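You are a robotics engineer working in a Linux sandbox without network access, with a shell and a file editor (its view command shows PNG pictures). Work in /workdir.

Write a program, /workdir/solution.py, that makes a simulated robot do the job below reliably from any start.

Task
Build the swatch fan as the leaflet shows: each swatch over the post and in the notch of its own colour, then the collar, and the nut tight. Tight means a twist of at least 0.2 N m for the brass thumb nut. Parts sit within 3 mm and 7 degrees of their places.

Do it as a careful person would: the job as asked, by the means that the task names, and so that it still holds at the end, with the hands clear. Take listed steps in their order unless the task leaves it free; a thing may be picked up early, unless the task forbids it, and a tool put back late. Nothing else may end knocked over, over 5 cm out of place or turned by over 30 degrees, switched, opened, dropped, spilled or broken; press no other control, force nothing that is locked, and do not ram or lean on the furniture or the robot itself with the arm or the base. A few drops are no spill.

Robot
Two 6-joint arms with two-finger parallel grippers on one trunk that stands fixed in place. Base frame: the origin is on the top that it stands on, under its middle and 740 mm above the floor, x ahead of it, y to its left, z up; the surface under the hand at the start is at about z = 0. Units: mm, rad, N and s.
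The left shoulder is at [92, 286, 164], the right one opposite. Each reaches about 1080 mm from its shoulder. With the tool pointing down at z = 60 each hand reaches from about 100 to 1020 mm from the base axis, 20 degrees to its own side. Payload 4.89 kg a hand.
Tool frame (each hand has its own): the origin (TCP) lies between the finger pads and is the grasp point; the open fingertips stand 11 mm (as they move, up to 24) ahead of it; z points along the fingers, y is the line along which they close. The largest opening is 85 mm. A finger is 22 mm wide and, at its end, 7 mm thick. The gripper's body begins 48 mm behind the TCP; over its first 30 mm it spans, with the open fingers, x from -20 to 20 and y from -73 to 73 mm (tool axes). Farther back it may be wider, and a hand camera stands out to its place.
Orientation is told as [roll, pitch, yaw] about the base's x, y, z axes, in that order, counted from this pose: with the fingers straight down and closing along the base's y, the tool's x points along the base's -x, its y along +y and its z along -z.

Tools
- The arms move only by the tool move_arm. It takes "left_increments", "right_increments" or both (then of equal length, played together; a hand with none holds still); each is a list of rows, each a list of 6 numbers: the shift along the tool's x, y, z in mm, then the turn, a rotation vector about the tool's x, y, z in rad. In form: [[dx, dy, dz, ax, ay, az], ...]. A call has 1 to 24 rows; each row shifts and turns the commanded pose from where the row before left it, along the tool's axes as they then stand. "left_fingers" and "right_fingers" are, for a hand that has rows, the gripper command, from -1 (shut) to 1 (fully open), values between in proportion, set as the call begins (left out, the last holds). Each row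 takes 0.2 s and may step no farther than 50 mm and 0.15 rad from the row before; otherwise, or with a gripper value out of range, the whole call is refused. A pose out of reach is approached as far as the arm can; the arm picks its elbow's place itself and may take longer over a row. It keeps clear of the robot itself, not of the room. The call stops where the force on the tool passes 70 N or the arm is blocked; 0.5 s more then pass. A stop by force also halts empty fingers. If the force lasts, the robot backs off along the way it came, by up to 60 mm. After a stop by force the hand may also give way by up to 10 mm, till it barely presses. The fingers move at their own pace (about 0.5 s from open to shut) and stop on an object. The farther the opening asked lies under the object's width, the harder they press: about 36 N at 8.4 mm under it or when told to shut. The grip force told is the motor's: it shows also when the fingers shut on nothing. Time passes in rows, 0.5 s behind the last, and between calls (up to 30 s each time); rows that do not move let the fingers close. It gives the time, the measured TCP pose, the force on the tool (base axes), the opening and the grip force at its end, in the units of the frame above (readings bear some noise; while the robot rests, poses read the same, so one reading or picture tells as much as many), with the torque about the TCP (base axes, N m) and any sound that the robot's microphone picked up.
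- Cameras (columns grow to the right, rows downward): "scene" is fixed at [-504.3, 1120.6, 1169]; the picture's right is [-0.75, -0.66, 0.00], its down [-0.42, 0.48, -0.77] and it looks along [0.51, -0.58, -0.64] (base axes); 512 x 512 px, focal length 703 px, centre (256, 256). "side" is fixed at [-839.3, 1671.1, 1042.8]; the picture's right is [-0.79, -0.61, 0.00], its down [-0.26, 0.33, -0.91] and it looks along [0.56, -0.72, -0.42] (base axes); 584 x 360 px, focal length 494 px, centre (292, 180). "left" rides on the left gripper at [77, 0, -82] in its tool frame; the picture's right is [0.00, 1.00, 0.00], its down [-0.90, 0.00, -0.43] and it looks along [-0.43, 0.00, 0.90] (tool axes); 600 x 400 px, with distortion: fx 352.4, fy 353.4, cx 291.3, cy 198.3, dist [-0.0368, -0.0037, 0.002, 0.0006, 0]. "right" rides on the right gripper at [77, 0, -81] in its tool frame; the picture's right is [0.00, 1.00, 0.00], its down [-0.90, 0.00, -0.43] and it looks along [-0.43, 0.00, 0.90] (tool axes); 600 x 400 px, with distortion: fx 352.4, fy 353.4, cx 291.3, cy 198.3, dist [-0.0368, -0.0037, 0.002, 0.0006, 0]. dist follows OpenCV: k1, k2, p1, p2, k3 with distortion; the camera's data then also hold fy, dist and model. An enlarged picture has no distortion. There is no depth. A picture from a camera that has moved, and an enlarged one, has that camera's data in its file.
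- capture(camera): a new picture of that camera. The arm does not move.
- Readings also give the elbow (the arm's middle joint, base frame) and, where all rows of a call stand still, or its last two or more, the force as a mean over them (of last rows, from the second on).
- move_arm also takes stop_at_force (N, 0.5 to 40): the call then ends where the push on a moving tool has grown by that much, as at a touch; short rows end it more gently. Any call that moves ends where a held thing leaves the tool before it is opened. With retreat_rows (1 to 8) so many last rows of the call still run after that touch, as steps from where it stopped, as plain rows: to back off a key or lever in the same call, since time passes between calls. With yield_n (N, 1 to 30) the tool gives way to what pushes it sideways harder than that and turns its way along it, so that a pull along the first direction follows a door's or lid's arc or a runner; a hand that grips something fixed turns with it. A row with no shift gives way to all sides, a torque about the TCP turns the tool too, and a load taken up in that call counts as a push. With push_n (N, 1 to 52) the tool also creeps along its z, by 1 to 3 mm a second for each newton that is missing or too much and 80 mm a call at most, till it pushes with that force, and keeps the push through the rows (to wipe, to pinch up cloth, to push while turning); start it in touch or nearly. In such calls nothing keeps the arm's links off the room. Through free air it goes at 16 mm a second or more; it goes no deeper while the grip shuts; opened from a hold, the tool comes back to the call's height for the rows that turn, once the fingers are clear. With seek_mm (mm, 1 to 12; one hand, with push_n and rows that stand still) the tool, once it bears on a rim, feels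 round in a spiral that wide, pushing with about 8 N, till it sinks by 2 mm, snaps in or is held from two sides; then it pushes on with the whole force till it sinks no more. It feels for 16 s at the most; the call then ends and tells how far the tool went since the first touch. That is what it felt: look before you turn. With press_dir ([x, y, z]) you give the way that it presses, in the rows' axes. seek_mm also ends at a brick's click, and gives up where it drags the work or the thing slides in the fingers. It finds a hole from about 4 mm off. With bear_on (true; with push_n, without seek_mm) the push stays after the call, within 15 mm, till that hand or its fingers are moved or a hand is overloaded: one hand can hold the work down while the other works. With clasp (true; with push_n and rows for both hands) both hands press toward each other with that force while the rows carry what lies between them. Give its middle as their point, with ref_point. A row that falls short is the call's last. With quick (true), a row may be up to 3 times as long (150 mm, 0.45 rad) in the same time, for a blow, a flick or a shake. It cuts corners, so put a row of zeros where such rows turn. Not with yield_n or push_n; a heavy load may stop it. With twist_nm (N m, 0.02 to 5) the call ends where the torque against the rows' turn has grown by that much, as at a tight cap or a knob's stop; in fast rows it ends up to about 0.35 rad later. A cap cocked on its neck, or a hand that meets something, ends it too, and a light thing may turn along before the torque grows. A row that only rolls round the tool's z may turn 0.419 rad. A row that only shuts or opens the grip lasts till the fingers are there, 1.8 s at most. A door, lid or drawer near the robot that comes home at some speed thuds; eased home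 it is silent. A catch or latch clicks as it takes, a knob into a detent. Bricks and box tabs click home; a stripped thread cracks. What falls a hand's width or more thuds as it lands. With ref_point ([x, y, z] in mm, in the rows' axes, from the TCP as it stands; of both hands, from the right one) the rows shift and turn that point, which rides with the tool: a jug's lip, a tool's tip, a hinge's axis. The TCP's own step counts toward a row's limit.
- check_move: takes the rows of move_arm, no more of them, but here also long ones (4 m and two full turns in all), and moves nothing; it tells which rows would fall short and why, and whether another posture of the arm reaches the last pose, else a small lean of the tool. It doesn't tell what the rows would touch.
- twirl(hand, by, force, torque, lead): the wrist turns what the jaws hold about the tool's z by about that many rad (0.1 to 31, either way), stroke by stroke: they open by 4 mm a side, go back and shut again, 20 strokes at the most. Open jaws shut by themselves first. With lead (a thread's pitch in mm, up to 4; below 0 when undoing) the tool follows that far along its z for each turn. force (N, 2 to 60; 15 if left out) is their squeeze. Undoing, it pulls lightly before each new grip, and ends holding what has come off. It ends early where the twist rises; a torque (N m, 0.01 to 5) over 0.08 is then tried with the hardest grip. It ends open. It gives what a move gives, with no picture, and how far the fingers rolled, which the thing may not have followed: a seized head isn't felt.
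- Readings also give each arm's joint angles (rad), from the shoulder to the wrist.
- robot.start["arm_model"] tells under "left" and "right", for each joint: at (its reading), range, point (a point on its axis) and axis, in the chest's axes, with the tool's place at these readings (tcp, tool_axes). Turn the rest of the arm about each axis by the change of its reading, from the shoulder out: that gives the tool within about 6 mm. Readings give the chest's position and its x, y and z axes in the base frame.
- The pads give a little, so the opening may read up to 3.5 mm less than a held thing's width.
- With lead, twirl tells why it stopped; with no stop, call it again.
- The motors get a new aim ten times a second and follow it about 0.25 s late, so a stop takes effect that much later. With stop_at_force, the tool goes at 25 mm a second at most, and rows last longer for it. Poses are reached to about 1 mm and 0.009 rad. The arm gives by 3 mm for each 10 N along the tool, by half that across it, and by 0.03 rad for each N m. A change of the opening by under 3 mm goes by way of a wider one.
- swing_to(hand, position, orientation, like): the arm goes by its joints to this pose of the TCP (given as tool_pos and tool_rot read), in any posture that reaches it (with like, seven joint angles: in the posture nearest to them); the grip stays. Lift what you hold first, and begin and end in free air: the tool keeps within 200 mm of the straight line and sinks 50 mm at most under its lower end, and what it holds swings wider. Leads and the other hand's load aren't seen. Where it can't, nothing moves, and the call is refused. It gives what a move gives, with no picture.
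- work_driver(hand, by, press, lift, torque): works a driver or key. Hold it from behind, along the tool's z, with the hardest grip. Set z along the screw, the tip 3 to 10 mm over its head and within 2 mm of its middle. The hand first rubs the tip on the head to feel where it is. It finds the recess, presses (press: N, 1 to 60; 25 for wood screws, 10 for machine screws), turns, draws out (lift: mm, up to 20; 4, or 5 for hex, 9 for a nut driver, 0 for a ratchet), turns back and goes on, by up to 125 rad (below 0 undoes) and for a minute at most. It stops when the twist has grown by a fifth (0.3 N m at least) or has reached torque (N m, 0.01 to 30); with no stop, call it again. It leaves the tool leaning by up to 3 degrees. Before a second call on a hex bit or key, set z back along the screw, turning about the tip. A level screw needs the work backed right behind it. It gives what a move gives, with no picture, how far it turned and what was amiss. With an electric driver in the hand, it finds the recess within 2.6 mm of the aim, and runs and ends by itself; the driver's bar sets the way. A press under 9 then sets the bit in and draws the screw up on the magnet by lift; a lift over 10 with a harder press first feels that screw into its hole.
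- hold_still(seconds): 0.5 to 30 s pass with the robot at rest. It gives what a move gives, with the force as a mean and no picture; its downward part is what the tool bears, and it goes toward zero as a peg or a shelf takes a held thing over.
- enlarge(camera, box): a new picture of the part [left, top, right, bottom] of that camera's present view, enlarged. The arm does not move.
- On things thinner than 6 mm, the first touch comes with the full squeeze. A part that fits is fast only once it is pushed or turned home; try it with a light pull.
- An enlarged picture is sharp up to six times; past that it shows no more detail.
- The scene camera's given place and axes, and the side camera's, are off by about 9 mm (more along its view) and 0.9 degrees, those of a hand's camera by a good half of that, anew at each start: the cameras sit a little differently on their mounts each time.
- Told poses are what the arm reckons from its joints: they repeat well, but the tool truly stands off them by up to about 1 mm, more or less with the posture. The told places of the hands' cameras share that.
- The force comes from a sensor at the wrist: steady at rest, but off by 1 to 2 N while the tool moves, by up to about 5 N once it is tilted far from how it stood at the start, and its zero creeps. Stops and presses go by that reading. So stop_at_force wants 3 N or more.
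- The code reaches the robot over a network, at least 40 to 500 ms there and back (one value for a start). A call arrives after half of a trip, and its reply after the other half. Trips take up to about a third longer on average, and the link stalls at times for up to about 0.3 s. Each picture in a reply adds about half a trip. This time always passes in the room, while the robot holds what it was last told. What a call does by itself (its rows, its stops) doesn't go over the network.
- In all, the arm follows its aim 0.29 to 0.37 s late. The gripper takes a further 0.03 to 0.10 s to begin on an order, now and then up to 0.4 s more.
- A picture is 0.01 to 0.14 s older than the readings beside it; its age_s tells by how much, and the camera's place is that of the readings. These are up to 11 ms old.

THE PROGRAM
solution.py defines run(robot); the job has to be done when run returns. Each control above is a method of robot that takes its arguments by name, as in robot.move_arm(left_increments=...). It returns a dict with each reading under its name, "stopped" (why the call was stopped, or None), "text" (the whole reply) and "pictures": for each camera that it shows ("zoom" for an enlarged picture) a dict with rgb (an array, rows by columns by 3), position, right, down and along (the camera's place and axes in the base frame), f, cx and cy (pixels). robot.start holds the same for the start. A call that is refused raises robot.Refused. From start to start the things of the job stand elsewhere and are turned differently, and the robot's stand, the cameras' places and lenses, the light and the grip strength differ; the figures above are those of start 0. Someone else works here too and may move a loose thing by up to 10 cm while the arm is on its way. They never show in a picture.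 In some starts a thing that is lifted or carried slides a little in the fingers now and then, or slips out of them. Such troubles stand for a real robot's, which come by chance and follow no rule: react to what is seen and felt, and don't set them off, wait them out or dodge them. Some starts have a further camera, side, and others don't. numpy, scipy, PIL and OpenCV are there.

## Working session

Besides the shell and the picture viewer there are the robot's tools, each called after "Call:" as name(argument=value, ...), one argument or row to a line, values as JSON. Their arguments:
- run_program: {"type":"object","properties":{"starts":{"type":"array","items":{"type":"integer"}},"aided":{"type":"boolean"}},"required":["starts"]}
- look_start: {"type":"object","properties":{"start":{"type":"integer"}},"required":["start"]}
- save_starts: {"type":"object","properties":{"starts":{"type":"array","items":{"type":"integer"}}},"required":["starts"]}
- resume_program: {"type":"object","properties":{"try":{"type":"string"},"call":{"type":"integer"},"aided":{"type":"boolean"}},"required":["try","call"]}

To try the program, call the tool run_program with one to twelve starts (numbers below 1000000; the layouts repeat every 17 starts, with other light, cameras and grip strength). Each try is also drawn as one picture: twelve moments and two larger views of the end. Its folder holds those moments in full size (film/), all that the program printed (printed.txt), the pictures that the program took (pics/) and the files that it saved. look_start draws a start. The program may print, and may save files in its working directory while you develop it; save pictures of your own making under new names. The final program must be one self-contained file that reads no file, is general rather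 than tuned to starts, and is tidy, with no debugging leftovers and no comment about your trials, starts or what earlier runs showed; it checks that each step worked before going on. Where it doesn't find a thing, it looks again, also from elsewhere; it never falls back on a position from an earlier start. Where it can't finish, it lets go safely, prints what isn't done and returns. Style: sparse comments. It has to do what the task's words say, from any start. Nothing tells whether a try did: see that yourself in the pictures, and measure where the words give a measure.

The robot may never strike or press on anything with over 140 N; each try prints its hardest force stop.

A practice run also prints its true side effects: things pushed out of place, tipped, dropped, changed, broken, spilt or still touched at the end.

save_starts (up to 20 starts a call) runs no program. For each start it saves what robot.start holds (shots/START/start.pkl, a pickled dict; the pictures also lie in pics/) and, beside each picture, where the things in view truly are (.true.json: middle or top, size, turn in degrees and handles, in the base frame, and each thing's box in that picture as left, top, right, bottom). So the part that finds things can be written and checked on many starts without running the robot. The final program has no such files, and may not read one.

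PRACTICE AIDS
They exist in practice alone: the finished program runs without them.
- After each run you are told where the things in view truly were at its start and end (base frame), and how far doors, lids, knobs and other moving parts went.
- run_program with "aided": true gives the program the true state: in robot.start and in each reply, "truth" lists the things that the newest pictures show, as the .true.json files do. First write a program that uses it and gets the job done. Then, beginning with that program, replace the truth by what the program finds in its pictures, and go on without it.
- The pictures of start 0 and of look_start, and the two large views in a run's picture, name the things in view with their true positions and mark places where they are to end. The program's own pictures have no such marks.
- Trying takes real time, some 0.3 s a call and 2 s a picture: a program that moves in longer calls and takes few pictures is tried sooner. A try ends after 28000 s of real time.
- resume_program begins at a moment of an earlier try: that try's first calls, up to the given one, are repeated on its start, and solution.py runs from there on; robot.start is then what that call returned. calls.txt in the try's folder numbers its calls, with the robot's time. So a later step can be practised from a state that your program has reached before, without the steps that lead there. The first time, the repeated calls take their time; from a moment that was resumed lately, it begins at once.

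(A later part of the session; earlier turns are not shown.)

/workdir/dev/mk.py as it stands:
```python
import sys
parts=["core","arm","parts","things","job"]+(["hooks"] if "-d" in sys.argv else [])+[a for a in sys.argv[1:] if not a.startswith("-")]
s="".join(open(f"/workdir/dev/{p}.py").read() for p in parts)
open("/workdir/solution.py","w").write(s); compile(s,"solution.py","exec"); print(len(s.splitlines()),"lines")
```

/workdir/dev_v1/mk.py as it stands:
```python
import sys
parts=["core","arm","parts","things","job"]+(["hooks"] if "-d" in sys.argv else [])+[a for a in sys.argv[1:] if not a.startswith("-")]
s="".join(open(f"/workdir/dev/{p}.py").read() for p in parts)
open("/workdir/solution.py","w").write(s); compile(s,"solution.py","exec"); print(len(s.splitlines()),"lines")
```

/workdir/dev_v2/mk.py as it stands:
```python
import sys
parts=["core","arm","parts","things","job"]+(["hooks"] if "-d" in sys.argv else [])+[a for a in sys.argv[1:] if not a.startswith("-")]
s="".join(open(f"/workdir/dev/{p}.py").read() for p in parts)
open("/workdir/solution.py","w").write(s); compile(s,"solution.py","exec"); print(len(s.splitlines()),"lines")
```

```bash
cd /workdir; cat dev/job.py
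```

```text
TIGHT = 0.2


class Job:
    def __init__(self, robot):
        self.arms = [Arm(robot, side) for side in ("left", "right")]
        self.stand, self.collar, self.nut = Stand(), Collar(), Nut()
        self.swatches = [Swatch(k) for k in range(len(COLOURS))]
        self.loose = self.swatches + [self.collar, self.nut]
        self.homes, self.rails, self.span = [], Model(), (-500.0, 500.0)
        self.active = self.arms[1]

    def known(self, *without):
        return [t for t in [self.stand] + self.loose if t.T is not None and t not in without]

    def scene(self, *without):
        scene = Model()
        for thing in self.known(*without):
            if not any(arm.load is thing for arm in self.arms):
                scene.add(thing.model, thing.T, 0)
        return scene

    def bound(self):
        """Keeps the arms to where the stand and the swatches have been found."""
        self.homes = [shifted(s.T, (RAIL - s.T[2, 3]) * UP) for s in self.swatches if s.T is not None]
        self.rails = Model()
        for home in self.homes:
            self.rails.add(rails_model(), home)
        y = np.vstack([thing.points() for thing in self.known(self.collar, self.nut)])[:, 1]
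        self.span = y.min(), y.max()
        for arm, spare in zip(self.arms, (500, 230)):
            arm.room = max(ROOM, np.max(arm.out * (y - arm.base[1])) + spare)
            if self.homes:
                arm.front = np.median([carry(T, self.swatches[0].outline)[:, 0].max() for T in self.homes]) + 50

    def within(self, p):
        return (p[..., 0] < self.active.front) & (p[..., 1] > self.span[0] - 200) & (p[..., 1] < self.span[1] + 200)

    def use(self, arm, anew=False):
        self.arms[arm is self.arms[0]].park(anew)
        self.active, arm.crowded = arm, False

    def by_handiness(self, y):
        return sorted(self.arms, key=lambda arm: -arm.out * y - 100 * (arm is self.active) - 2000 * bool(arm.load))

    def draw_back(self):
        for arm in sorted(self.arms, key=lambda arm: arm.out * arm.pose[1, 3]):
            x, y, z = arm.pose[:3, 3]
            arm.play([frame(arm.pose[:3, :3], [at, y, min(z, CEILING)]) for at in (x, 360)])
            arm.park()

    def look_over(self, y, across=False):
        """Two wide views of the work top at this y."""
        views = []
        for x, z, pitch in ((350, 290, 0.0), (280, 270, 0.44)):
            for arm in sorted(self.arms, key=lambda arm: -arm.out * y):
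                yaws = [0.0, math.pi / 2 * arm.out * (pitch == 0)][::-1 if across else 1]
                poses = [frame(tool_rot(yaw, pitch), [x + d, y, z]) for d in (0, 50, 100) for yaw in yaws]
                poses = list(filter(arm.reaches, poses))
                if poses:
                    self.use(arm)
                    if arm.reach_any(poses):
                        arm.ready()
                        views.append(arm.look())
                        break
        return views

    def explore(self):
        """Looks over the work top, going on outward as far as the stand and the swatches lie."""
        views, visited, stations = [], [], [-200, 200]
        while stations:
            visited += stations
            views += [view for y in stations for view in self.look_over(y)]
            for thing in [self.stand] + self.swatches:
                thing.T = thing.spot(views, lambda p: p[..., 0] < 900, [], anyhow=False)
            if self.known():
                self.bound()
            stations = [y for y in self.span if len(self.known()) <= len(self.swatches) and all(abs(y - done) > 100 for done in visited)]
        if not self.homes:
            raise Setback("no swatches are to be seen")
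        self.find([self.collar, self.nut], views)

    def survey(self, thing, attempt):
        low, high = self.span
        stations = [(low + high) / 2, low + 50, high - 50] if attempt % 2 else [low + 130, high - 130]
        self.find([thing], [view for y in stations for view in self.look_over(y, attempt % 2)])

    def find(self, things, views):
        for thing in things:
            T = thing.spot(views, self.within, self.holes_taken(thing))
            thing.T = thing.T if T is None else T

    def holes_taken(self, thing):
        return [carry(t.T, (0, 0, getattr(t, "height", HUB))) for t in self.known(thing, self.stand)]

    def face(self, thing, unlike=None):
        """Brings a hand's camera to bear on this thing."""
        cover = self.scene(thing).add(MAST) if thing is not self.stand else Model().add(MAST)
        for arm in self.arms:
            cover.add(Model().block(ring(70, -160, 8), ring(70, 70, 8)), frame(pos=arm.base))
        for arm in self.by_handiness(thing.points()[:, 1].mean()):
            poses = arm.viewpoints(thing.points(), cover, unlike)
            if poses:
                self.use(arm)
                if arm.reach_any(poses):
                    arm.ready()
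                    return arm
        raise Setback(f"no hand gets a view of the {thing.name}")

    def inspect(self, thing, unlike=None):
        """Measures the pose of a thing from two sides; returns the views, and whether it is there."""
        arm, scene, last = self.face(thing, unlike), self.scene(thing), thing.T
        views = [arm.look(thing.points(), 25)]
        T, quality = thing.match(views, scene)
        if quality < thing.sure:
            middle = thing.points().mean(0)
            rough = thing.spot([arm.look()], lambda p: self.within(p) & (norm((p - middle)[..., :2], axis=-1) < 170),
                               self.holes_taken(thing))
            if rough is not None:
                thing.T = rough
                views = [arm.look(thing.points(), 25)]
                T, quality = thing.match(views, scene)
        if quality > 0.7 * thing.sure:
            thing.T = T
            arm = self.face(thing, views[0])
            views.append(arm.look(thing.points(), 25))
            T, quality = thing.match(views, scene)
        thing.T = last
        if len(views) < 2 or quality < thing.sure:
            return views, False
        if thing is self.stand:
            for part in self.known(thing):
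                if self.at_post(part):
                    part.T = T @ inv(last) @ part.T
        thing.T = T
        if thing is not self.stand and self.at_post(thing):
            among = [view.among(self.scene(self.stand)) for view in views]
            S, quality = fit(among, self.stand.model, self.stand.T, [2, 2, 2, 0.002, 0.002, 0.02], pivot=(0, 0, 30))
            self.stand.T = S if quality > self.stand.sure else self.stand.T
        return views, True

    def at_post(self, part):
        return norm(carry(inv(self.stand.T), part.T[:3, 3])[:2]) < 12

    def locate(self, thing):
        views, thing.ruled_out = [None], []
        for attempt in range(4):
            if attempt >= 2 or thing.T is None:
                self.survey(thing, attempt)
            if thing.T is not None:
                views, there = self.inspect(thing, views[0])
                if there:
                    return views
                thing.ruled_out += [thing.points().mean(0)] * (attempt > 0)
        raise Setback(f"the {thing.name} is nowhere to be seen")

    def way_in(self, part, held, yaw):
        """The tool's poses beside the post, over it and at the seat, for a part held so."""
        seat = self.stand.T @ part.seat @ frame(about_z(yaw))
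        over = seat @ frame(pos=[0, 0, POST + 8 - part.seat[2, 3]]) @ inv(held)
        hub = held[0, 3]
        aside = [hub - 40, -24, 0] if hub < -10 else [-max(24, 40 - hub), 0, 0]
        shift = over[:3, :3] @ aside
        return [shifted(over, shift - seat[:3, 2] * (seat[:3, 2] @ shift)), over, seat @ inv(held)]

    def way_over(self, held, spot):
        """The tool's poses that hang a swatch from its nail, stand it on its hub and draw it down the other way up."""
        angles, length = np.linspace(0.33, 1.37, 9), NAIL[0] + 11
        hung = frame(turn([0, angles[0] - math.pi / 2, 0]) @ turn([math.pi, 0, 0])) @ frame(pos=-NAIL) @ inv(held)
        lean = tilt_of(-hung[:3, 2]) - 0.3
        path = [frame(turn([0, -lean * ramp(a, 0.6, angles[-1]), 0]),
                      [NAIL[0] - 1.5 * length * (0.98 - math.sin(a)), 0, BOARD - spot[2, 3] + length * math.cos(a)]) for a in angles]
        return [spot @ T @ hung for T in [shifted(path[0], 8 * UP)] + path]

    def ways(self, arm, part, held):
        """The ways on for a part held so, to the post or over onto its back, that this arm's joints allow."""
        if part.overturned and part.width(inv(held)) == NAIL_WIDTH:
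            scene = self.scene(part)
            for spot in self.spots(part, behind=45):
                way = self.way_over(held, spot)
                if all(map(arm.reaches, way)) and all(self.clearance(scene, T, NAIL_WIDTH + 8, 0) > 0 for T in way):
                    yield way
        elif not part.overturned and tilt_of(-held[:3, 2]) < 0.3:
            ways = [self.way_in(part, held, yaw) for yaw in part.seat_yaws]
            yield from (way for way in sorted(ways, key=lambda way: abs(arm.twist(way[0]))) if all(map(arm.reaches, way)))

    def way(self, arm, part, held):
        return next((way for way in self.ways(arm, part, held) if arm.can(arm.route(way[0]) + way[1:])), None)

    def clearance(self, scene, tool, width, floor):
        points = carry(tool, hand_points(width) - [0, 0, 2])
        return min(scene.room(points), self.rails.room(points), points[:, 2].min() - floor)

    def choices(self, part, T, *leans):
        """The grips on a part that lies at T, each with how awkward, how cramped and how ill-tried it is."""
        scene, floor = self.scene(part), min(BOARD, carry(T, part.model.edges[:, :3])[:, 2].min())
        return [(grip, cost + 5 * max(0, -self.clearance(scene, T @ grip, part.width(grip) + 12, floor))
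                 + 3 * sum(alike(T @ grip, bad) for bad in part.bad_grips)) for grip, cost in part.grips(T, *leans)]

    def leads_on(self, arm, part, T, grip):
        return arm.reaches(T @ grip) and any(self.ways(arm, part, inv(grip)))

    def plan(self, part, *leans):
        """An arm and a grip for this part: one that leads on if there is any, else one to lay it down elsewhere."""
        choices = self.choices(part, part.T, *leans)
        least = min(cost for _, cost in choices)
        for direct, worst in ((True, 1.4), (True, 8), (False, least + 3), (False, least + 30)):
            for arm in self.by_handiness((part.T[1, 3] + self.stand.T[1, 3]) / 2):
                usable = [(cost + 0.3 * abs(arm.twist(part.T @ grip)) + 2 * (grip[0, 0] > 0 and part in self.swatches), grip)
                          for grip, cost in choices if cost < worst and arm.reaches(part.T @ grip)
                          and (self.leads_on(arm, part, part.T, grip) if direct else part.width(grip) != NAIL_WIDTH)]
                usable = [grip for _, grip in sorted(usable, key=lambda u: u[0])[:14]]
                for anew in (False, True, True):
                    if not usable or anew and not arm.crowded:
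                        break
                    self.use(arm, anew)
                    for grip in usable:
                        if (arm.can(arm.route(self.hover(part, grip)) + [part.T @ grip])
                                and (not direct or self.way(arm, part, inv(grip)))):
                            return arm, grip
        raise Setback(f"no hand gets at the {part.name}")

    def hover(self, part, grip, back=30.0):
        return part.T @ grip @ frame(pos=[0, 0, -back])

    def approach(self, part, *leans):
        """Brings an open hand round this part, after a last look from just above it."""
        arm, grip = self.plan(part, *leans)
        part.bad_grips.append(part.T @ grip)
        arm.fingers(part.width(grip) + 12)
        arm.travel(self.hover(part, grip))
        marks = part.points() if part.overturned else carry(part.T, [(0, 0, 0), 1.7 * grip[:3, 3] * [1, 1, 0]])
        view = arm.look(marks, 20).among(self.scene(part))
        arm.trust(0.7)
        T, quality = part.near([view], part.T, np.minimum(part.spread, [4, 4, 2, 0.01, 0.01, 1]), 10)
        if quality < part.sure:
            raise Setback(f"the {part.name} is no longer where it was")
        part.T = T
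        arm.move([self.hover(part, grip, 8)], step=12)
        if not arm.play([part.T @ grip], step=1.5, stop_at_force=4):
            if (inv(arm.pose) @ part.T @ grip)[2, 3] > 2.2:
                raise Setback(f"the fingers met something beside the {part.name}")
            arm.move([arm.aim @ frame(pos=[0, 0, -0.7])])
        return arm

    def pick(self, part):
        arm = self.approach(part)
        held = inv(arm.pose) @ part.T
        width = part.width(inv(held))
        arm.fingers(0)
        if abs(arm.width - width) > 3:
            arm.fingers(width + 12)
            raise Setback(f"the fingers did not get hold of the {part.name}")
        part.bad_grips.pop()
        arm.load, arm.held, arm.grasp = part, held, width
        arm.rise(self.stand.T[:3, 2])

    def sight(self, arm, part):
        """Measures, from beside the post, how the part sits in the fingers and just where the post stands."""
        stand = self.stand
        marks = np.vstack([(arm.pose @ arm.held)[:3, 3], carry(stand.T, [(0, 0, POST), part.seat[:3, 3]])])
        views = [arm.look(), arm.look(marks, 16)]
        arm.trust(0.5)
        spread = np.minimum(part.spread, [3, 1, 2, 0.03, 0.08, 0.03])
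        pads = (0, 0, tip_ahead(arm.grasp) - 3)
        starts = [nudged(arm.pose, pads, spin=(0, a, 0)) @ arm.held for a in (0, 0.1, -0.1, 0.25, -0.25)]
        T, quality = part.near(views, starts[0], spread)
        if quality < 0.7:
            T, quality = best([(T, quality)] + [part.near(views, P, spread, 8) for P in starts])
        if quality < 0.4:
            raise Setback(f"the {part.name} is not to be made out in the fingers")
        arm.held = inv(arm.pose) @ T
        views = [view.among(Model().add(part.model, T, 0)) for view in views]
        S, _ = stand.near(views, stand.T, [2, 2, 1, 0.001, 0.001, 0.02])
        S, quality = fit(views[1:], stand.top, S, [1, 1, 0.01, 1e-4, 1e-4, 1e-4], (0.6, 0.4, 0.3, 0.3))
        if quality < 0.35:
            raise Setback("the post is no longer where it was")
        stand.T = S

    def thread(self, arm, part, yaw):
        """Lowers the held part over the post to its seat, with a small wiggle wherever it catches."""
        seat = self.stand.T @ part.seat @ frame(about_z(yaw))

        def at(z, x=0.0, y=0.0, spin=0.0):
            return seat @ frame(about_z(spin), [x, y, z]) @ inv(arm.held)

        arm.move([at(POST + 4 - part.seat[2, 3])], step=15)
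        caught, catches, way = math.inf, 0, 0.0
        while catches < 6:
            free = arm.play([at(-2)], step=0.8, stop_at_force=4)
            x, y, z = (inv(seat) @ arm.pose @ arm.held)[:3, 3]
            if free or z < 1.6:
                return seat
            if z < caught - 2:
                caught, catches, way = z, 0, math.atan2(-y, -x)
            catches += 2 if z + part.seat[2, 3] > POST - 2 else 1
            sweep = np.array([1.8 * math.cos(way), 1.8 * math.sin(way), 0.012 * (-1) ** catches])
            arm.move([at(z - 1.2, *k * sweep) for k in (0, 1, -1, 0)], step=0.5, swing=0.005)
            way += 2.0
        raise Setback(f"the {part.name} does not go down the post")

    def let_go(self, arm, T):
        part, arm.load = arm.load, None
        part.T = T
        arm.fingers(arm.grasp + 8)
        arm.rise(self.stand.T[:3, 2])

    def spots(self, part, behind=0):
        """Free places to lay this part down, on the rails or in their row, the handiest first."""
        middle, scene, found = np.mean(self.homes, 0)[:, 3], self.scene(part), []
        swatch = part in self.swatches
        body = np.linspace(part.outline[0] - [behind, 0, 0], part.outline[len(part.outline) // 2], 16)
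        for home in self.homes:
            for d in (0, 80, 130, 180):
                place = home @ frame(pos=[43, d * np.sign((inv(home) @ middle)[1]), 0 if swatch and not d else BOARD - RAIL])
                for yaw in (0, math.pi)[:1 + swatch]:
                    T = place @ frame(about_z(yaw)) @ frame(pos=[-43 * swatch, 0, 0])
                    if scene.room(carry(T, body)) > 32 and self.rails.room(carry(T, body + 6 * UP * swatch)) > 0:
                        found.append((2 * d + 100 * yaw + 500 * part.laid_at(T) + abs(T[1, 3] - self.stand.T[1, 3]), T))
        return [T for _, T in sorted(found, key=lambda f: f[0])]

    def rests(self, arm, spot, most):
        """Tool poses that put the load on this spot, as nearly upright as a lean of the tool by most allows."""
        part, poses = arm.load, []
        for yaw in part.seat_yaws:
            T = spot @ frame(about_z(yaw))
            lean = lean_of(-(T @ inv(arm.held))[:3, 2])
            T = frame(turn(-lean * ramp(most, norm(lean) + 1e-9, 0)) @ T[:3, :3], T[:3, 3])
            tool = T @ inv(arm.held)
            lowest = carry(T, part.model.edges[:, :3])[:, 2].min(), carry(tool, hand_points(arm.grasp))[:, 2].min()
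            lifts = spot[2, 3] - lowest[0], BOARD - lowest[1]
            if lifts[1] < lifts[0] + 12:
                poses.append(shifted(tool, max(lifts) * UP))
        return sorted(poses, key=lambda T: abs(arm.twist(T)))

    def set_down(self, arm):
        part, scene = arm.load, self.scene()
        part.bad_spots.append(part.T)

        @cache
        def promising(i):
            return not part.laid_at(spots[i]) and any(cost < 8 and self.leads_on(other, part, spots[i], grip)
                                                      for grip, cost in self.choices(part, spots[i], [0.0]) for other in self.arms)

        spots = self.spots(part)
        for most, choosy in ((0.85, True), (0.85, False), (0.65, False), (0.4, False)):
            for i, spot in enumerate(spots):
                for tool in filter(arm.reaches, self.rests(arm, spot, most)):
                    above, below = shifted(tool, 8 * UP), shifted(tool, (-6 - spot[2, 3]) * UP)
                    if (self.clearance(scene, tool, arm.grasp + 8, 0) > 0 and (not choosy or promising(i))
                            and arm.can(arm.route(above) + [below])):
                        arm.travel(above)
                        arm.play([below], step=1.0, stop_at_force=3)
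                        return self.let_go(arm, arm.pose @ arm.held)
        raise Setback(f"there is no place to lay the {part.name} down")

    def turn_over(self, arm, way):
        arm.travel(way[0])
        arm.play(way[1:], step=6, swing=0.05, stop_at_force=20)
        nail = carry(arm.pose @ arm.held, NAIL)
        along = way[-1][:3, 3] - way[0][:3, 3]
        self.let_go(arm, frame(about_z(math.atan2(along[1], along[0])), np.r_[nail[:2], RAIL]) @ frame(pos=[-NAIL[0], 0, 0]))

    def deliver(self, arm, part):
        """Takes the held part to its seat, or else turns it over or lays it down for a better grip; tells which."""
        way = self.way(arm, part, arm.held)
        if way and part.overturned:
            self.turn_over(arm, way)
            return False
        if way:
            yaw = yaw_of((inv(self.stand.T @ part.seat) @ way[-1] @ arm.held)[:3, :3])
            arm.travel(way[0])
            self.sight(arm, part)
            if tilt_of(-arm.held[:3, 2]) < 0.35:
                self.let_go(arm, self.thread(arm, part, yaw))
                return True
        self.set_down(arm)
        return False

    def recover(self):
        self.active.rise(self.stand.T[:3, 2])
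        self.locate(self.stand)

    def mount(self, part):
        placed, shaken, setbacks = False, False, 0
        for _ in range(24):
            try:
                if shaken:
                    self.recover()
                    shaken = False
                arm = next((arm for arm in self.arms if arm.load), None)
                if arm:
                    self.use(arm)
                    placed = self.deliver(arm, part) if setbacks < 3 else self.set_down(arm)
                    continue
                self.locate(part)
                if part.sits(inv(self.stand.T @ part.seat) @ part.T):
                    return
                if placed:
                    raise Setback(f"the {part.name} does not sit in its place")
                self.pick(part)
                setbacks = 0
            except Setback as setback:
                print(f"Trying again: {setback}.")
                placed, shaken, setbacks = False, True, setbacks + 1
        raise Setback(f"the {part.name} could not be put in its place")

    def at_nut(self):
        nut, stand = self.nut, self.stand.T
        nut.T = frame(stand[:3, :3] @ about_z(yaw_of(stand[:3, :3].T @ nut.T[:3, :3])), nut.T[:3, 3])
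        arm = self.approach(nut, [0.0])
        nut.bad_grips.pop()
        return arm

    def screw(self):
        """Runs the nut down the post till the twist rises, and then feels how much it bears."""
        for _ in range(6):
            arm = self.at_nut()
            held = inv(arm.pose) @ self.nut.T
            rose = arm.twirl(15, TIGHT + 0.1)
            self.nut.T = arm.pose @ held
            arm.rise(self.stand.T[:3, 2])
            if rose:
                break
        borne = 0.0
        for push in (0, 6, 6):
            if rose and borne < TIGHT + 0.05:
                arm = self.at_nut()
                borne = max(borne, arm.wrench(TIGHT + 0.07, push))
                arm.rise(self.stand.T[:3, 2])
        return borne

    def tighten(self):
        for _ in range(4):
            self.mount(self.nut)
            try:
                borne = self.screw()
                self.locate(self.nut)
                gap = carry(inv(self.stand.T @ self.collar.seat), self.nut.T[:3, 3])[2] - self.collar.height
                if borne > TIGHT + 0.01 and gap < 2:
                    return borne
                raise Setback(f"the nut bears {borne:.2f} N m and stands {gap:.1f} mm over the collar")
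            except Setback as setback:
                print(f"Trying again: {setback}.")
                self.recover()
        raise Setback("the nut could not be made tight")

    def review(self):
        views = self.locate(self.stand)
        for swatch in self.swatches:
            if not swatch.resembles(views, self.stand.T @ swatch.seat):
                raise Setback(f"the {swatch.name} is not seen in its notch")

    def build(self):
        self.draw_back()
        self.explore()
        self.locate(self.stand)
        for part in self.swatches + [self.collar]:
            self.mount(part)
            self.loose.remove(part)
            self.stand.take(part)
        borne = self.tighten()
        self.loose.remove(self.nut)
        self.review()
        return borne

    def stand_down(self):
        for arm in sorted(self.arms, key=lambda arm: arm is not self.active):
            for step in (lambda: arm.rise(UP), lambda: arm.load and self.set_down(arm), arm.park):
                try:
                    step()
                except Setback as setback:
                    print(f"While clearing the hands: {setback}.")


def run(robot):
    job = Job(robot)
    try:
        print(f"The fan is built, and the nut bore {job.build():.2f} N m.")
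    except Setback as setback:
        print(f"Not finished: {setback}. Not done: {', '.join(part.name for part in job.loose) or 'the last check'}.")
    finally:
        job.stand_down()
```

```bash
cd /workdir; cat dev/hooks.py dev/resume.py dev/x_rescue.py dev/sub.py dev/bench.py dev/off.py; cat /tmp/v.py
```

```text
# ---- dev hooks ----
import pickle, time, traceback
from PIL import Image
exec(open("/workdir/dev/draw.py").read())
np.set_printoptions(precision=2, suppress=True, linewidth=200)
DEV = dict(n=0, truth={}, calls=0, t=0.0, job=None)
def six(T): return f"{T[:3,3]} {np.degrees(rotvec(T[:3,:3]))}"
def log(*a): print(f"[{DEV['calls']} {DEV['t']:.0f}s]", *a)
class Spy:
    def __init__(s, r): s.r = r; s.start = r.start; s.Refused = r.Refused
    def __getattr__(s, n):
        def f(**k):
            DEV["calls"] += 1
            o = getattr(s.r, n)(**k)
            DEV["t"] = o.get("t", DEV["t"])
            if n in ("capture", "enlarge"): DEV["truth"].update({t["name"]: t for t in o.get("truth", [])})
            if o.get("stopped") and "force on the tool changed" not in o["stopped"]: log("STOP", n, o["stopped"][:200])
            if n == "check_move" and "fall short" in o["text"] and VERBOSE > 1: log("check", o["text"][:260].replace("\n", " | "))
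            return o
        return f
VERBOSE = 1
def err(thing, T):
    key = {"collar": "steel collar", "nut": "brass thumb nut", "stand": "swatch stand"}.get(thing.name, thing.name)
    t = DEV["truth"].get(key)
    if t is None or T is None: return ""
    c = (36.5, 0, 34) if thing.name == "stand" else (61, 0, 3) if "swatch" in thing.name else (0, 0, thing.height / 2)
    return f"err {carry(T, c) - t['centre']}"
def save(views, items, tag):
    DEV["n"] += 1
    sheet([overlay(v, items) for v in views], f"dbg_{DEV['n']:03d}_{tag.split()[0]}.jpg", len(views))
def wrap_(cls, name):
    def deco(g):
        f = getattr(cls, name)
        setattr(cls, name, lambda *a, **k: g(f, *a, **k))
    return deco
@wrap_(Thing, "match")
def _(f, s, views, scene):
    t0 = time.process_time(); T0 = s.T; T, q = f(s, views, scene)
    save([v.among(scene) for v in views], [(s.model, T0 if T is None else T)], s.name + f"_m{len(views)}")
    log(f"#{DEV['n']} match {s.name} x{len(views)} q={q:.2f}", six(T) if T is not None else None, err(s, T), "OVERTURNED" * int(getattr(s, "overturned", False)), f"cpu {time.process_time()-t0:.1f}")
    if len(views) > 1 or q < s.sure + 0.1: pickle.dump((s.name, T0, T, q, dict(DEV['truth']), {t.name: t.T for t in DEV['job'].known()}, [{k: x for k, x in v.__dict__.items() if k not in ("smooth", "tints", "cover")} | {"solids": v.cover.solids} for v in views], scene.solids), open(f"m_{DEV['n']:03d}.pkl", "wb"))
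    return T, q
_near = Thing.near
def near_(s, views, T, *a, **k):
    P, q = _near(s, views, T, *a, **k)
    who = traceback.extract_stack()[-2].name
    if who in ("approach", "sight"):
        save(views, [(s.model, P)], s.name.split()[0] + "_" + who); log(f"#{DEV['n']} {who} {s.name} q={q:.2f} moved", six(inv(T) @ P))
    return P, q
Thing.near = near_
@wrap_(Job, "find")
def _(f, s, things, views):
    t0 = time.process_time(); old = [t.T for t in things]; f(s, things, views)
    log("find", len(views), "views", [(t.name, "missing" if t.T is o else err(t, t.T) or t.T[:3, 3]) for t, o in zip(things, old)], f"cpu {time.process_time()-t0:.1f}")
@wrap_(Job, "explore")
def _(f, s):
    f(s); log("explored", [(t.name, "missing" if t.T is None else err(t, t.T) or t.T[:3, 3]) for t in [s.stand] + s.swatches], np.round(s.span), [(round(a.room), round(a.front)) for a in s.arms])
@wrap_(Arm, "find_camera")
def _(f, s):
    f(s); log("camera", s.side, round(s.camera_fit, 2), six(inv(s.nominal) @ s.camera))
@wrap_(Job, "plan")
def _(f, s, part, *leans):
    t0 = time.process_time(); arm, grip = f(s, part, *leans); log("plan", part.name, arm.side, six(grip @ frame(DOWN)), f"twist {arm.twist(part.T @ grip):.2f} cpu {time.process_time()-t0:.1f}"); return arm, grip
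@wrap_(Arm, "play")
def _(f, s, poses, *a, **k):
    ok = f(s, poses, *a, **k); job = DEV["job"]
    if "stop_at_force" in k and s.load: log("   down", (inv(job.stand.T @ s.load.seat) @ s.pose @ s.held)[:3, 3], "free" if ok else "stop")
    elif not ok: log("   not arrived", s.side, apart(s.pose, poses[-1]) if poses else "", (s.reply["stopped"] or "")[:150])
    return ok
for cls_ in (Swatch, Washer):
    @wrap_(cls_, "sits")
    def _(f, s, off):
        ok = f(s, off)
        if norm(off[:3, 3]) < 25: log("sits", s.name, ok, six(off))
        return ok
@wrap_(Job, "set_down")
def _(f, s, arm):
    part = arm.load; log("set down", part.name, six(arm.held)); t0 = time.process_time(); f(s, arm); log("   laid at", six(part.T), f"cpu {time.process_time()-t0:.1f}")
@wrap_(Job, "turn_over")
def _(f, s, arm, way):
    log("turn over", arm.side, six(way[0] @ frame(DOWN)), six(way[-1] @ frame(DOWN))); f(s, arm, way)
@wrap_(Job, "__init__")
def _(f, s, robot):
    f(s, robot); DEV["job"] = s
def dump_state(job, name):
    pickle.dump(dict(things={t.name: t.T for t in [job.stand] + job.swatches + [job.collar, job.nut]}, loose=[t.name for t in job.loose], span=job.span, homes=job.homes,
        arms=[{k: getattr(a, k) for k in ("aim", "bias", "camera", "nominal", "camera_fit", "camera_wanted", "room", "front", "white")} for a in job.arms],
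        lens=[{k: x for k, x in a.lens.__dict__.items() if k in ("f", "c", "size")} for a in job.arms], active=job.arms.index(job.active), calls=DEV["calls"]), open(name, "wb"))
@wrap_(Job, "mount")
def _(f, s, part):
    log("=====", part.name); dump_state(s, f"state_{part.name.split()[0]}.pkl"); f(s, part)
    if part is s.nut: dump_state(s, "state_screw.pkl")
@wrap_(Arm, "twirl")
def _(f, s, *a):
    r = f(s, *a); log("twirl", s.side, s.reply.get("fingers rolled"), s.reply.get("strokes"), s.reply["stopped"], f"twist {s.twist(s.pose):.2f}"); return r
@wrap_(Arm, "wrench")
def _(f, s, *a):
    c = DEV["calls"]; r = f(s, *a); log("wrench", a, round(r, 3), "calls", DEV["calls"] - c); return r
@wrap_(Job, "pick")
def _(f, s, part):
    f(s, part); log("   holding", s.active.width, "grip N", s.active.reply[s.active.side + "_gripper_force"])
@wrap_(Job, "review")
def _(f, s):
    old = Thing.resembles
    def res(t, views, T):
        if t is not s.stand: log("review", t.name, likeness(views, t.lies[-1][0], np.r_[T[:3, 3], Rotation.from_matrix(T[:3, :3]).as_euler("ZYX")[:2]][None]))
        return old(t, views, T)
    Thing.resembles = res; f(s)
_run = run
def run(robot):
    import builtins, io
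    out, real = open("log.txt", "w"), builtins.print
    def quiet(*a, **k):
        real(*a, **k, file=out); out.flush()
        if not str(a[0]).startswith("["): real(f"[{DEV['calls']}]", *a, **k)
    globals()["print"] = quiet
    _run(Spy(robot)); log("end; cpu", round(time.process_time()))
_fit = fit
def fit(views, model, *a, **k):
    T, q = _fit(views, model, *a, **k)
    if traceback.extract_stack()[-2].name in ("sight", "inspect"): log(f"   {traceback.extract_stack()[-2].name} stand fit q={q:.2f}", six(T))
    return T, q


def restore(robot, state, start):
    """A Job as it was at a saved state of an earlier try."""
    S = pickle.load(open(state, "rb")); first = pickle.load(open(f"/workdir/shots/{start % 17}/start.pkl", "rb"))
    robot = Spy(robot); now = robot.r.start
    robot.start = {**first, **{k: v for k, v in now.items() if k not in ("pictures", "arm_model")}}
    job = Job(robot); DEV["calls"] = S["calls"]; DEV["n"] = 500
    for t in [job.stand] + job.loose: t.T = S["things"][t.name]
    for t in list(job.loose):
        if t.name not in S["loose"]: job.loose.remove(t); job.stand.take(t)
    job.span, job.homes, job.active = S["span"], S["homes"], job.arms[S["active"]]
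    for h in job.homes: h[2, 3] = RAIL; job.rails.add(rails_model(), h)
    for a, d, l in zip(job.arms, S["arms"], S["lens"]):
        a.__dict__.update(d); a.lens.__dict__.update(l); a.read(robot.start)
    return robot, job


def run(robot):
    import builtins
    out, real = open("log.txt", "w"), builtins.print
    def quiet(*a, **k):
        real(*a, **k, file=out); out.flush()
        if not str(a[0]).startswith("["): real(f"[{DEV['calls']}]", *a, **k)
    globals()["print"] = quiet
    robot = Spy(robot); job = Job(robot); keep = []
    def pack(v): return {k: x for k, x in v.__dict__.items() if k not in ("smooth", "tints", "cover")} | {"solids": v.cover.solids}
    def record(part):
        y = part.T[1, 3]; views = job.look_over(y + 70) + job.look_over(y - 40, True)
        key = {"collar": "steel collar", "nut": "brass thumb nut"}[part.name]; log("TRUTH", DEV["truth"][key])
        keep.append((part.name, dict(DEV["truth"]), {t.name: t.T for t in job.known()}, [pack(v) for v in views])); pickle.dump(keep, open("wide.pkl", "wb"))
    def relay(part):
        job.pick(part); job.set_down(job.active); job.locate(part)
        key = {"collar": "steel collar", "nut": "brass thumb nut"}[part.name]; log("TRUTH", DEV["truth"][key], f"tilt seen {math.degrees(tilt_of(part.T[:3, 2])):.0f}")
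    job.draw_back(); job.explore(); job.locate(job.stand)
    red, nut, collar = job.swatches[0], job.nut, job.collar
    def one():
        job.locate(red); red.overturned = True
        for _ in range(3):
            job.pick(red); nail = job.active.grasp == NAIL_WIDTH; job.deliver(job.active, red); job.locate(red); log("TRUTH", DEV["truth"]["red swatch"])
            if nail: break
            red.overturned = True
        job.mount(red); job.loose.remove(red); job.stand.take(red)
    def two():
        job.locate(nut); flip = nudged(np.eye(4), nut.pivot, spin=(math.pi, 0, 0))
        nut.model, nut.T, nut.depths = Model().add(nut_model(), flip), nut.T @ flip, nut.depths[::-1]
        relay(nut); record(nut); relay(nut); record(nut)
        nut.model, nut.T, nut.depths = nut_model(), nut.T @ flip, nut.depths[::-1]
        relay(nut); relay(nut)
    def three():
        job.locate(collar); flip = nudged(np.eye(4), collar.pivot, spin=(math.pi / 2, 0, 0))
        collar.model, collar.T, collar.depths = Model().add(washer_model(8), flip), collar.T @ inv(flip), (8.0, 2.5)
        job.pick(collar); job.set_down(job.active)
        collar.model, collar.T, collar.depths = washer_model(8), collar.T @ flip, (2.5, 8.0)
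        record(collar); job.locate(collar); relay(collar)
    for step in (one, two, three):
        try: step()
        except Setback as e:
            log("SETBACK", e); job.active.rise(UP)
            if job.active.load: job.let_go(job.active, job.active.pose @ job.active.held)
def sub(path, old, new, n=1):
    path=path if '/' in path else f'/workdir/dev/{path}.py'
    s=open(path).read()
    assert s.count(old)>=1, (path, old)
    assert n==0 or s.count(old)==n, (path, old, s.count(old))
    open(path,'w').write(s.replace(old,new))
import sys,time
exec(open('/workdir/dev/off.py').read())
def things():
    t={x.name:x for x in [Stand(),Collar(),Nut()]+[Swatch(k) for k in range(6)]}
    return t
def six(T): return f"{T[:3,3]} {np.degrees(rotvec(T[:3,:3]))}"
def case(path):
    name,T0,T,q,truth,known,views,solids=pickle.load(open(path,'rb'))
    th=things(); 
    for n,x in th.items():
        if n in known: x.T=known[n]
    for n,x in th.items():
        if n not in known and n not in ('stand',name) and 'swatch' in n and all((COLOURS[k]+' swatch') not in known for k in range(COLOURS.index(n.split()[0]))): th['stand'].take(x)
    thing=th[name]; thing.T=T0
    scene=Model()
    for n,x in th.items():
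        if n in known and n!=name: scene.add(x.model,x.T,0)
    return thing,[unpack(v) for v in views],scene,truth,T,q
def err(thing,T,truth):
    key = {"collar": "steel collar", "nut": "brass thumb nut", "stand": "swatch stand"}.get(thing.name, thing.name)
    t=truth.get(key)
    if t is None or T is None: return None
    c = (36.5, 0, 34) if thing.name == "stand" else (61, 0, 3) if "swatch" in thing.name else (0, 0, thing.height / 2)
    return carry(T, c) - t['centre']
if __name__=="__main__":
    pat=sys.argv[1]; which=sys.argv[2] if len(sys.argv)>2 else ''; ims=[]
    for p in sorted(glob.glob(pat)):
        thing,V,scene,truth,Told,qold=case(p)
        if which not in thing.name or (len(V)<2 and '-1' not in sys.argv): continue
        t0=time.process_time(); T,q=thing.match(V,scene)
        print(p[5:],thing.name,len(V),f"q {qold:.2f}->{q:.2f}",'err',err(thing,Told,truth),'->',err(thing,T,truth),np.degrees(rotvec(T[:3,:3]@about_z(-yaw_of(T[:3,:3]))))[:2] if T is not None else None,f"{time.process_time()-t0:.1f}s",flush=True)
        if T is not None: ims+=[overlay(v.among(scene),[(thing.model,T)]) for v in V]
    for i in range(0,len(ims),12): sheet(ims[i:i+12],f'/tmp/b{i//12}.jpg',4)
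import json,pickle
for f in ("core","arm","parts","things","job","draw"): exec(open(f"/workdir/dev/{f}.py").read())
np.set_printoptions(precision=2, suppress=True, linewidth=160)
def load(path):
    d=json.load(open(path[:-4]+".json")); d["rgb"]=np.array(Image.open(path).convert("RGB")); return d
import glob
def survey(s):
    A=pickle.load(open(glob.glob(f"/workdir/runs/02[12]_start{s}/survey.pkl")[0],"rb")); V=[]; truth={}
    for a in A:
        v=View(a["pic"],a["mount"]); v.cover=Model().add(hand_model(a["width"]),a["pose"]); v.side=a["side"]; V.append(v)
        truth.update({t["name"]:t for t in a["truth"]})
    return V,truth
def truth_pose(t):
    c=np.array(t["centre"]); R=about_z(math.radians(t["yaw"]+90))
    if t["name"]=="swatch stand": return frame(R,c-36.5*R[:,0]-[0,0,34])
    if t["name"].endswith("swatch"): return frame(R,c-61*R[:,0]-[0,0,3])
    return frame(R,c-[0,0,t["size"][2]/2])
def unpack(d):
    v=View.__new__(View); v.__dict__.update({k:x for k,x in d.items() if k!="solids"}); v.cover=Model(); v.cover.solids=list(d["solids"])
    v.smooth=cv2.GaussianBlur(np.sqrt(v.rgb.astype(np.float32)/255+0.01),(0,0),0.9); v.grain=np.median(norm((v.smooth[2:]-v.smooth[:-2])[::3,::3],axis=2))/2+2e-4; return v
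exec(open('/workdir/dev/bench.py').read().split('if __name__')[0])
ims=[]
for p in sys.argv[1:]:
    thing,V,scene,truth,Told,q=case(p); T,q=thing.match(V,scene); print(p,q,getattr(thing,'overturned',0))
    ims+=[overlay(v.among(scene),[(thing.model,T)]) for v in V]
sheet(ims,'/tmp/v.jpg',2)
```

```bash
cd /workdir; python3 dev/mk.py; cat runs/038_start12/log.txt | cut -c1-220 | head -120
```

```text
1549 lines
[11 15s] camera right 1.0 [0.83 1.33 8.85] [-0.32 -0.44  0.14]
[22 26s] camera left 1.0 [-0.24 -4.2  -1.86] [ 0.18 -0.2   0.37]
[26 30s] find 4 views [('collar', 'err [-1.67  2.02  0.  ]'), ('nut', 'err [-0.79 -0.23 -0.5 ]')] cpu 5.1
[26 30s] explored [('stand', 'err [-0.35  4.23 -5.67]'), ('red swatch', 'err [-0.19 -0.86  1.41]'), ('orange swatch', 'err [-1.28  0.3   0.06]'), ('yellow swatch', 'err [-1.21  2.51  1.5 ]'), ('green swatch', 'err [-0.95
[29 43s] #1 match stand x1 q=0.77 [314.9  -20.13   6.08] [  0.02  -0.06 119.61] err [-0.14  1.57  0.11]  cpu 1.1
[32 50s] #2 match stand x2 q=0.78 [315.04 -20.63   5.99] [  0.06  -0.08 119.62] err [0.   1.05 0.04]  cpu 0.4
[37 60s] #3 match red swatch x1 q=0.94 [ 275.16 -215.44   14.99] [0.   0.07 1.86] err [-0.87  0.54 -0.09]  cpu 0.3
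[40 66s] #4 match red swatch x2 q=0.95 [ 274.91 -215.36   15.74] [0.55 0.6  1.81] err [-1.09  0.55  0.1 ]  cpu 0.3
[41 66s] plan red swatch right [30.   0.  22.9] [0. 0. 0.] twist -0.23 cpu 0.2
[45 74s] #5 approach red swatch q=0.87 moved [ 0.12  0.14 -0.45] [0.01 0.07 0.02]
[49 82s]    holding 11.9 grip N 25.0
[49 82s] set down red swatch [30.42 -0.51 22.27] [ -0.62 179.97   0.08]
[53 93s]    down [-81.91 182.01  -8.88] stop
[55 97s]    laid at [ 362.83 -214.43   14.82] [   0.23    0.09 -178.87] cpu 0.2
[59 102s] #6 match red swatch x1 q=0.89 [ 362.57 -215.39   14.67] [   0.31    0.09 -178.58] err [-1.42  0.1  -0.55]  cpu 0.2
[62 107s] #7 match red swatch x2 q=0.89 [ 362.86 -215.43   15.98] [   0.72   -0.9  -178.62] err [-1.15  0.14  0.49]  cpu 0.2
[62 107s] TRUTH {'name': 'red swatch', 'centre': [303.0, -217.0, 18.0], 'size': [22.0, 144.0, 6.0], 'yaw': 91.0, 'tilt': 0, 'foot_top_z': [15.0, 22.0]}
[119 130s] plan red swatch right [30.   0.  22.9] [0. 0. 0.] twist 2.92 cpu 1.3
[123 141s] #8 approach red swatch q=0.87 moved [-0.03 -0.24 -0.44] [-0.03  0.13  0.06]
[127 149s]    holding 11.9 grip N 24.4
[127 149s] set down red swatch [29.16  0.39 23.28] [   0.41 -179.99   -0.2 ]
[130 155s]    down [-55.99  54.24 -16.63] stop
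[132 159s]    laid at [360.34 -84.07   7.26] [   0.37    0.03 -178.96] cpu 0.2
[136 164s] #9 match red swatch x1 q=0.93 [360.1  -84.18   5.8 ] [   0.47    0.03 -178.96] err [-0.91  0.71 -0.52]  cpu 0.3
[139 170s] #10 match red swatch x2 q=0.94 [360.23 -84.16   6.41] [   0.86   -0.9  -178.99] err [-0.79  0.79 -0.17]  cpu 0.2
[139 170s] TRUTH {'name': 'red swatch', 'centre': [300.0, -86.0, 9.0], 'size': [22.0, 144.0, 6.0], 'yaw': 91.0, 'tilt': 0, 'foot_top_z': [6.0, 13.0]}
[141 170s] plan red swatch right [119.08   0.    21.02] [ 0.   51.57  0.  ] twist 1.98 cpu 0.4
[145 179s] #11 approach red swatch q=0.95 moved [-0.87  0.06 -0.54] [-0.1   0.21  0.07]
[147 182s]    not arrived right (np.float64(5.813998213366055), np.float64(0.00922257124393492)) stopped in row 3 (right hand): the force on the tool changed by as much as was asked; the commanded pose now lies on the ro
[147 182s] SETBACK the fingers met something beside the red swatch
[152 191s] #12 match nut x1 q=0.98 [ 392.7  -172.39    7.64] [0.2  0.17 2.42] err [-0.28  0.59  1.14]  cpu 0.2
[155 197s] #13 match nut x2 q=0.98 [ 392.5  -172.42    6.96] [0.18 0.35 2.47] err [-0.46  0.56  0.46]  cpu 0.1
[156 197s] plan nut right [-9.04 -0.   -9.29] [165.79   0.   -70.1 ] twist -0.47 cpu 0.1
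[159 202s] #14 approach nut q=0.95 moved [-0.02 -0.18  0.39] [-0.11  0.27  0.11]
[163 210s]    holding 24.1 grip N 25.0
[163 210s] set down nut [ 0.99 -0.25 13.12] [ 70.45   0.14 165.61]
[167 219s]    down [-170.48   92.65  -45.03] stop
[169 224s]    laid at [ 318.77 -214.65   22.67] [ 43.35  77.23 -47.35] cpu 0.1
[173 229s] #15 match nut x1 q=0.84 [ 318.5  -216.92   19.11] [ 49.6   77.94 -39.5 ] err [-3.03  3.58  1.12]  cpu 0.1
[176 235s] #16 match nut x2 q=0.85 [ 318.42 -216.83   18.6 ] [ 49.83  77.68 -39.35] err [-3.13  3.66  0.62]  cpu 0.2
[176 235s] TRUTH {'name': 'brass thumb nut', 'centre': [325.0, -226.0, 18.0], 'size': [26.0, 26.0, 13.0], 'yaw': 32.0, 'tilt': 90, 'foot_top_z': [1.0, 35.0]} tilt seen 90
[188 252s] TRUTH {'name': 'brass thumb nut', 'centre': [325.0, -226.0, 18.0], 'size': [26.0, 26.0, 13.0], 'yaw': 32.0, 'tilt': 90, 'foot_top_z': [1.0, 35.0]}
[189 252s] plan nut right [-15.15   2.    17.54] [ -2.89 -44.1   -7.12] twist -0.75 cpu 0.0
[192 258s] #17 approach nut q=0.85 moved [ 0.11 -0.02 -0.66] [-0.11  0.06 -0.97]
[196 266s]    holding 24.1 grip N 25.0
[196 266s] set down nut [ 1.12 -0.33 23.23] [  -8.44 -135.36    3.42]
[199 274s]    down [-100.2    54.47  -55.22] stop
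[201 278s]    laid at [ 317.22 -134.67   12.6 ] [0.93 7.07 1.11] cpu 0.1
[205 282s] #18 match nut x1 q=0.81 [ 318.19 -134.69    3.64] [-0.05 -0.    1.38] err [-0.81  0.32 -2.86]  cpu 0.1
[208 288s] #19 match nut x2 q=0.84 [ 318.46 -134.79    2.96] [0.2  0.01 1.46] err [-0.54  0.19 -3.54]  cpu 0.2
[208 288s] TRUTH {'name': 'brass thumb nut', 'centre': [319.0, -135.0, 13.0], 'size': [26.0, 26.0, 13.0], 'yaw': 16.0, 'tilt': 180, 'foot_top_z': [6.0, 19.0]} tilt seen 0
[220 307s] TRUTH {'name': 'brass thumb nut', 'centre': [319.0, -135.0, 13.0], 'size': [26.0, 26.0, 13.0], 'yaw': 16.0, 'tilt': 180, 'foot_top_z': [6.0, 19.0]}
[221 307s] plan nut right [  7.83  -4.52 -11.79] [150.62 -40.36  63.68] twist 0.05 cpu 0.1
[224 313s] #20 approach nut q=0.81 moved [-0.32  0.15  0.68] [-0.03  0.19  0.25]
[228 320s]    holding 24.1 grip N 24.9
[228 320s] set down nut [-2.47  0.24 14.85] [  58.84  -15.73 -139.38]
[231 328s]    down [-149.01   83.18  -46.33] stop
[233 332s]    laid at [ 316.39 -191.3    21.41] [-117.15   65.13 -118.42] cpu 0.1
[237 338s] #21 match nut x1 q=0.81 [ 315.26 -190.92   18.95] [-104.11   67.04 -123.34] err [-1.06  0.92  0.93]  cpu 0.1
[241 344s] #22 match nut x2 q=0.86 [ 315.44 -191.11   18.51] [-103.77   67.21 -123.19] err [-0.88  0.74  0.5 ]  cpu 0.2
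[241 344s] TRUTH {'name': 'brass thumb nut', 'centre': [322.0, -195.0, 18.0], 'size': [26.0, 26.0, 13.0], 'yaw': -119.0, 'tilt': 90, 'foot_top_z': [1.0, 35.0]} tilt seen 90
[242 344s] plan nut right [12.24 -9.16 17.54] [ 54.45 -18.12 134.23] twist -0.51 cpu 0.0
[246 353s] #23 approach nut q=0.93 moved [ 0.36 -0.23 -0.17] [ 0.08 -0.09 -0.24]
[250 361s]    holding 24.1 grip N 24.5
[250 361s] set down nut [ 1.09  0.4  23.46] [147.23 -48.99 -59.76]
[253 369s]    down [-170.92   93.48  -54.25] stop
[255 373s]    laid at [ 318.27 -215.43   13.45] [   0.2    -0.25 -178.69] cpu 0.1
[259 378s] #24 match nut x1 q=0.95 [ 319.02 -216.84    7.94] [   0.03   -0.43 -178.67] err [-0.98  0.19  1.44]  cpu 0.1
[263 385s] #25 match nut x2 q=0.96 [ 319.17 -217.22    6.93] [  -0.21   -0.79 -178.75] err [-0.81 -0.16  0.43]  cpu 0.2
[263 385s] TRUTH {'name': 'brass thumb nut', 'centre': [320.0, -217.0, 13.0], 'size': [26.0, 26.0, 13.0], 'yaw': 166.0, 'tilt': 0, 'foot_top_z': [6.0, 19.0]} tilt seen 1
[268 396s] #26 match collar x1 q=0.96 [153.95 182.52   6.48] [-0.12 -0.43  0.  ] err [-0.08  1.53  0.48]  cpu 0.1
[272 403s] #27 match collar x2 q=0.96 [154.3  182.17   5.14] [ 0.68 -0.36  0.01] err [ 0.28  1.13 -0.86]  cpu 0.1
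[281 414s] plan collar right [  0.14 -22.28  10.1 ] [ 47.94 -47.64  80.82] twist 0.31 cpu 0.1
[285 424s] #28 approach collar q=0.97 moved [-0.72 -1.14 -0.36] [-0.01 -0.11 -0.  ]
[289 431s]    holding 22.0 grip N 24.5
[289 431s] set down collar [-1.71 -0.08 24.5 ] [ 89.86 -89.72 -53.5 ]
[293 441s]    down [-100.54   54.27  -39.43] stop
[295 445s]    laid at [ 317.57 -134.86   14.39] [-19.26  18.67 -87.59] cpu 0.1
[308 464s] TRUTH {'name': 'steel collar', 'centre': [331.0, -133.0, 10.0], 'size': [22.0, 22.0, 8.0], 'yaw': 61.0, 'tilt': 0, 'foot_top_z': [6.0, 14.0]}
[311 467s] #29 match collar x1 q=0.95 [ 330.59 -133.15    6.26] [-0.08 -0.13  0.  ] err [-0.41 -0.15  0.26]  cpu 0.7
[314 474s] #30 match collar x2 q=0.93 [ 330.35 -133.03    6.48] [ 0.08 -0.03  0.  ] err [-0.65 -0.04  0.48]  cpu 0.2
[316 474s] plan collar right [ 0.    0.   25.23] [ 0.  0. 30.] twist 0.05 cpu 0.2
[320 483s] #31 approach collar q=0.95 moved [ 0.4   0.5  -0.31] [-0.02  0.07  0.  ]
[324 491s]    holding 21.2 grip N 24.7
[324 491s] set down collar [ 0.47 -0.19 25.44] [-46.45 173.9    0.06]
[327 496s]    down [-114.36   63.91  -47.43] stop
[329 500s]    laid at [ 316.02 -151.63    6.37] [-0.13 -0.07  1.89] cpu 0.1
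[333 504s] #32 match collar x1 q=0.94 [ 316.1  -151.7     5.93] [ 0.21 -0.41  1.89] err [-0.92  0.29 -0.07]  cpu 0.1
[336 510s] #33 match collar x2 q=0.94 [ 315.89 -151.67    6.36] [ 0.05 -0.11  1.89] err [-1.12  0.33  0.36]  cpu 0.2
[336 510s] TRUTH {'name': 'steel collar', 'centre': [317.0, -152.0, 10.0], 'size': [22.0, 22.0, 8.0], 'yaw': 62.0, 'tilt': 0, 'foot_top_z': [6.0, 14.0]} tilt seen 0
```

```bash
cd /workdir; python3 /tmp/v.py runs/038_start12/m_019.pkl runs/038_start3/m_032.pkl; cat dev/draw.py
```

```text
runs/038_start12/m_019.pkl 0.8374080055733145 False
runs/038_start3/m_032.pkl 0.8010557463560342 False
import numpy as np, cv2
from PIL import Image
def overlay(view, items, gamma=0.7, color=(0,255,0)):
    im=(255*(view.rgb/255.)**gamma).astype(np.uint8).copy()
    for model,T in items:
        e=model.visible((np.linalg.inv(T)@np.r_[view.eye,1])[:3])
        P=e[:,:3]@T[:3,:3].T+T[:3,3]
        if not len(P): continue
        P=P[view.shows(P)]
        for u,v in view.pixels(P): cv2.circle(im,(int(round(u*16)),int(round(v*16))),12,color,-1,cv2.LINE_AA,4)
    return im
def sheet(ims,out,cols=2):
    w=max(i.shape[1] for i in ims); h=max(i.shape[0] for i in ims)
    W=Image.new('RGB',(w*cols,h*((len(ims)+cols-1)//cols)))
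    for k,i in enumerate(ims): W.paste(Image.fromarray(i),((k%cols)*w,(k//cols)*h))
    W.save(out)
```

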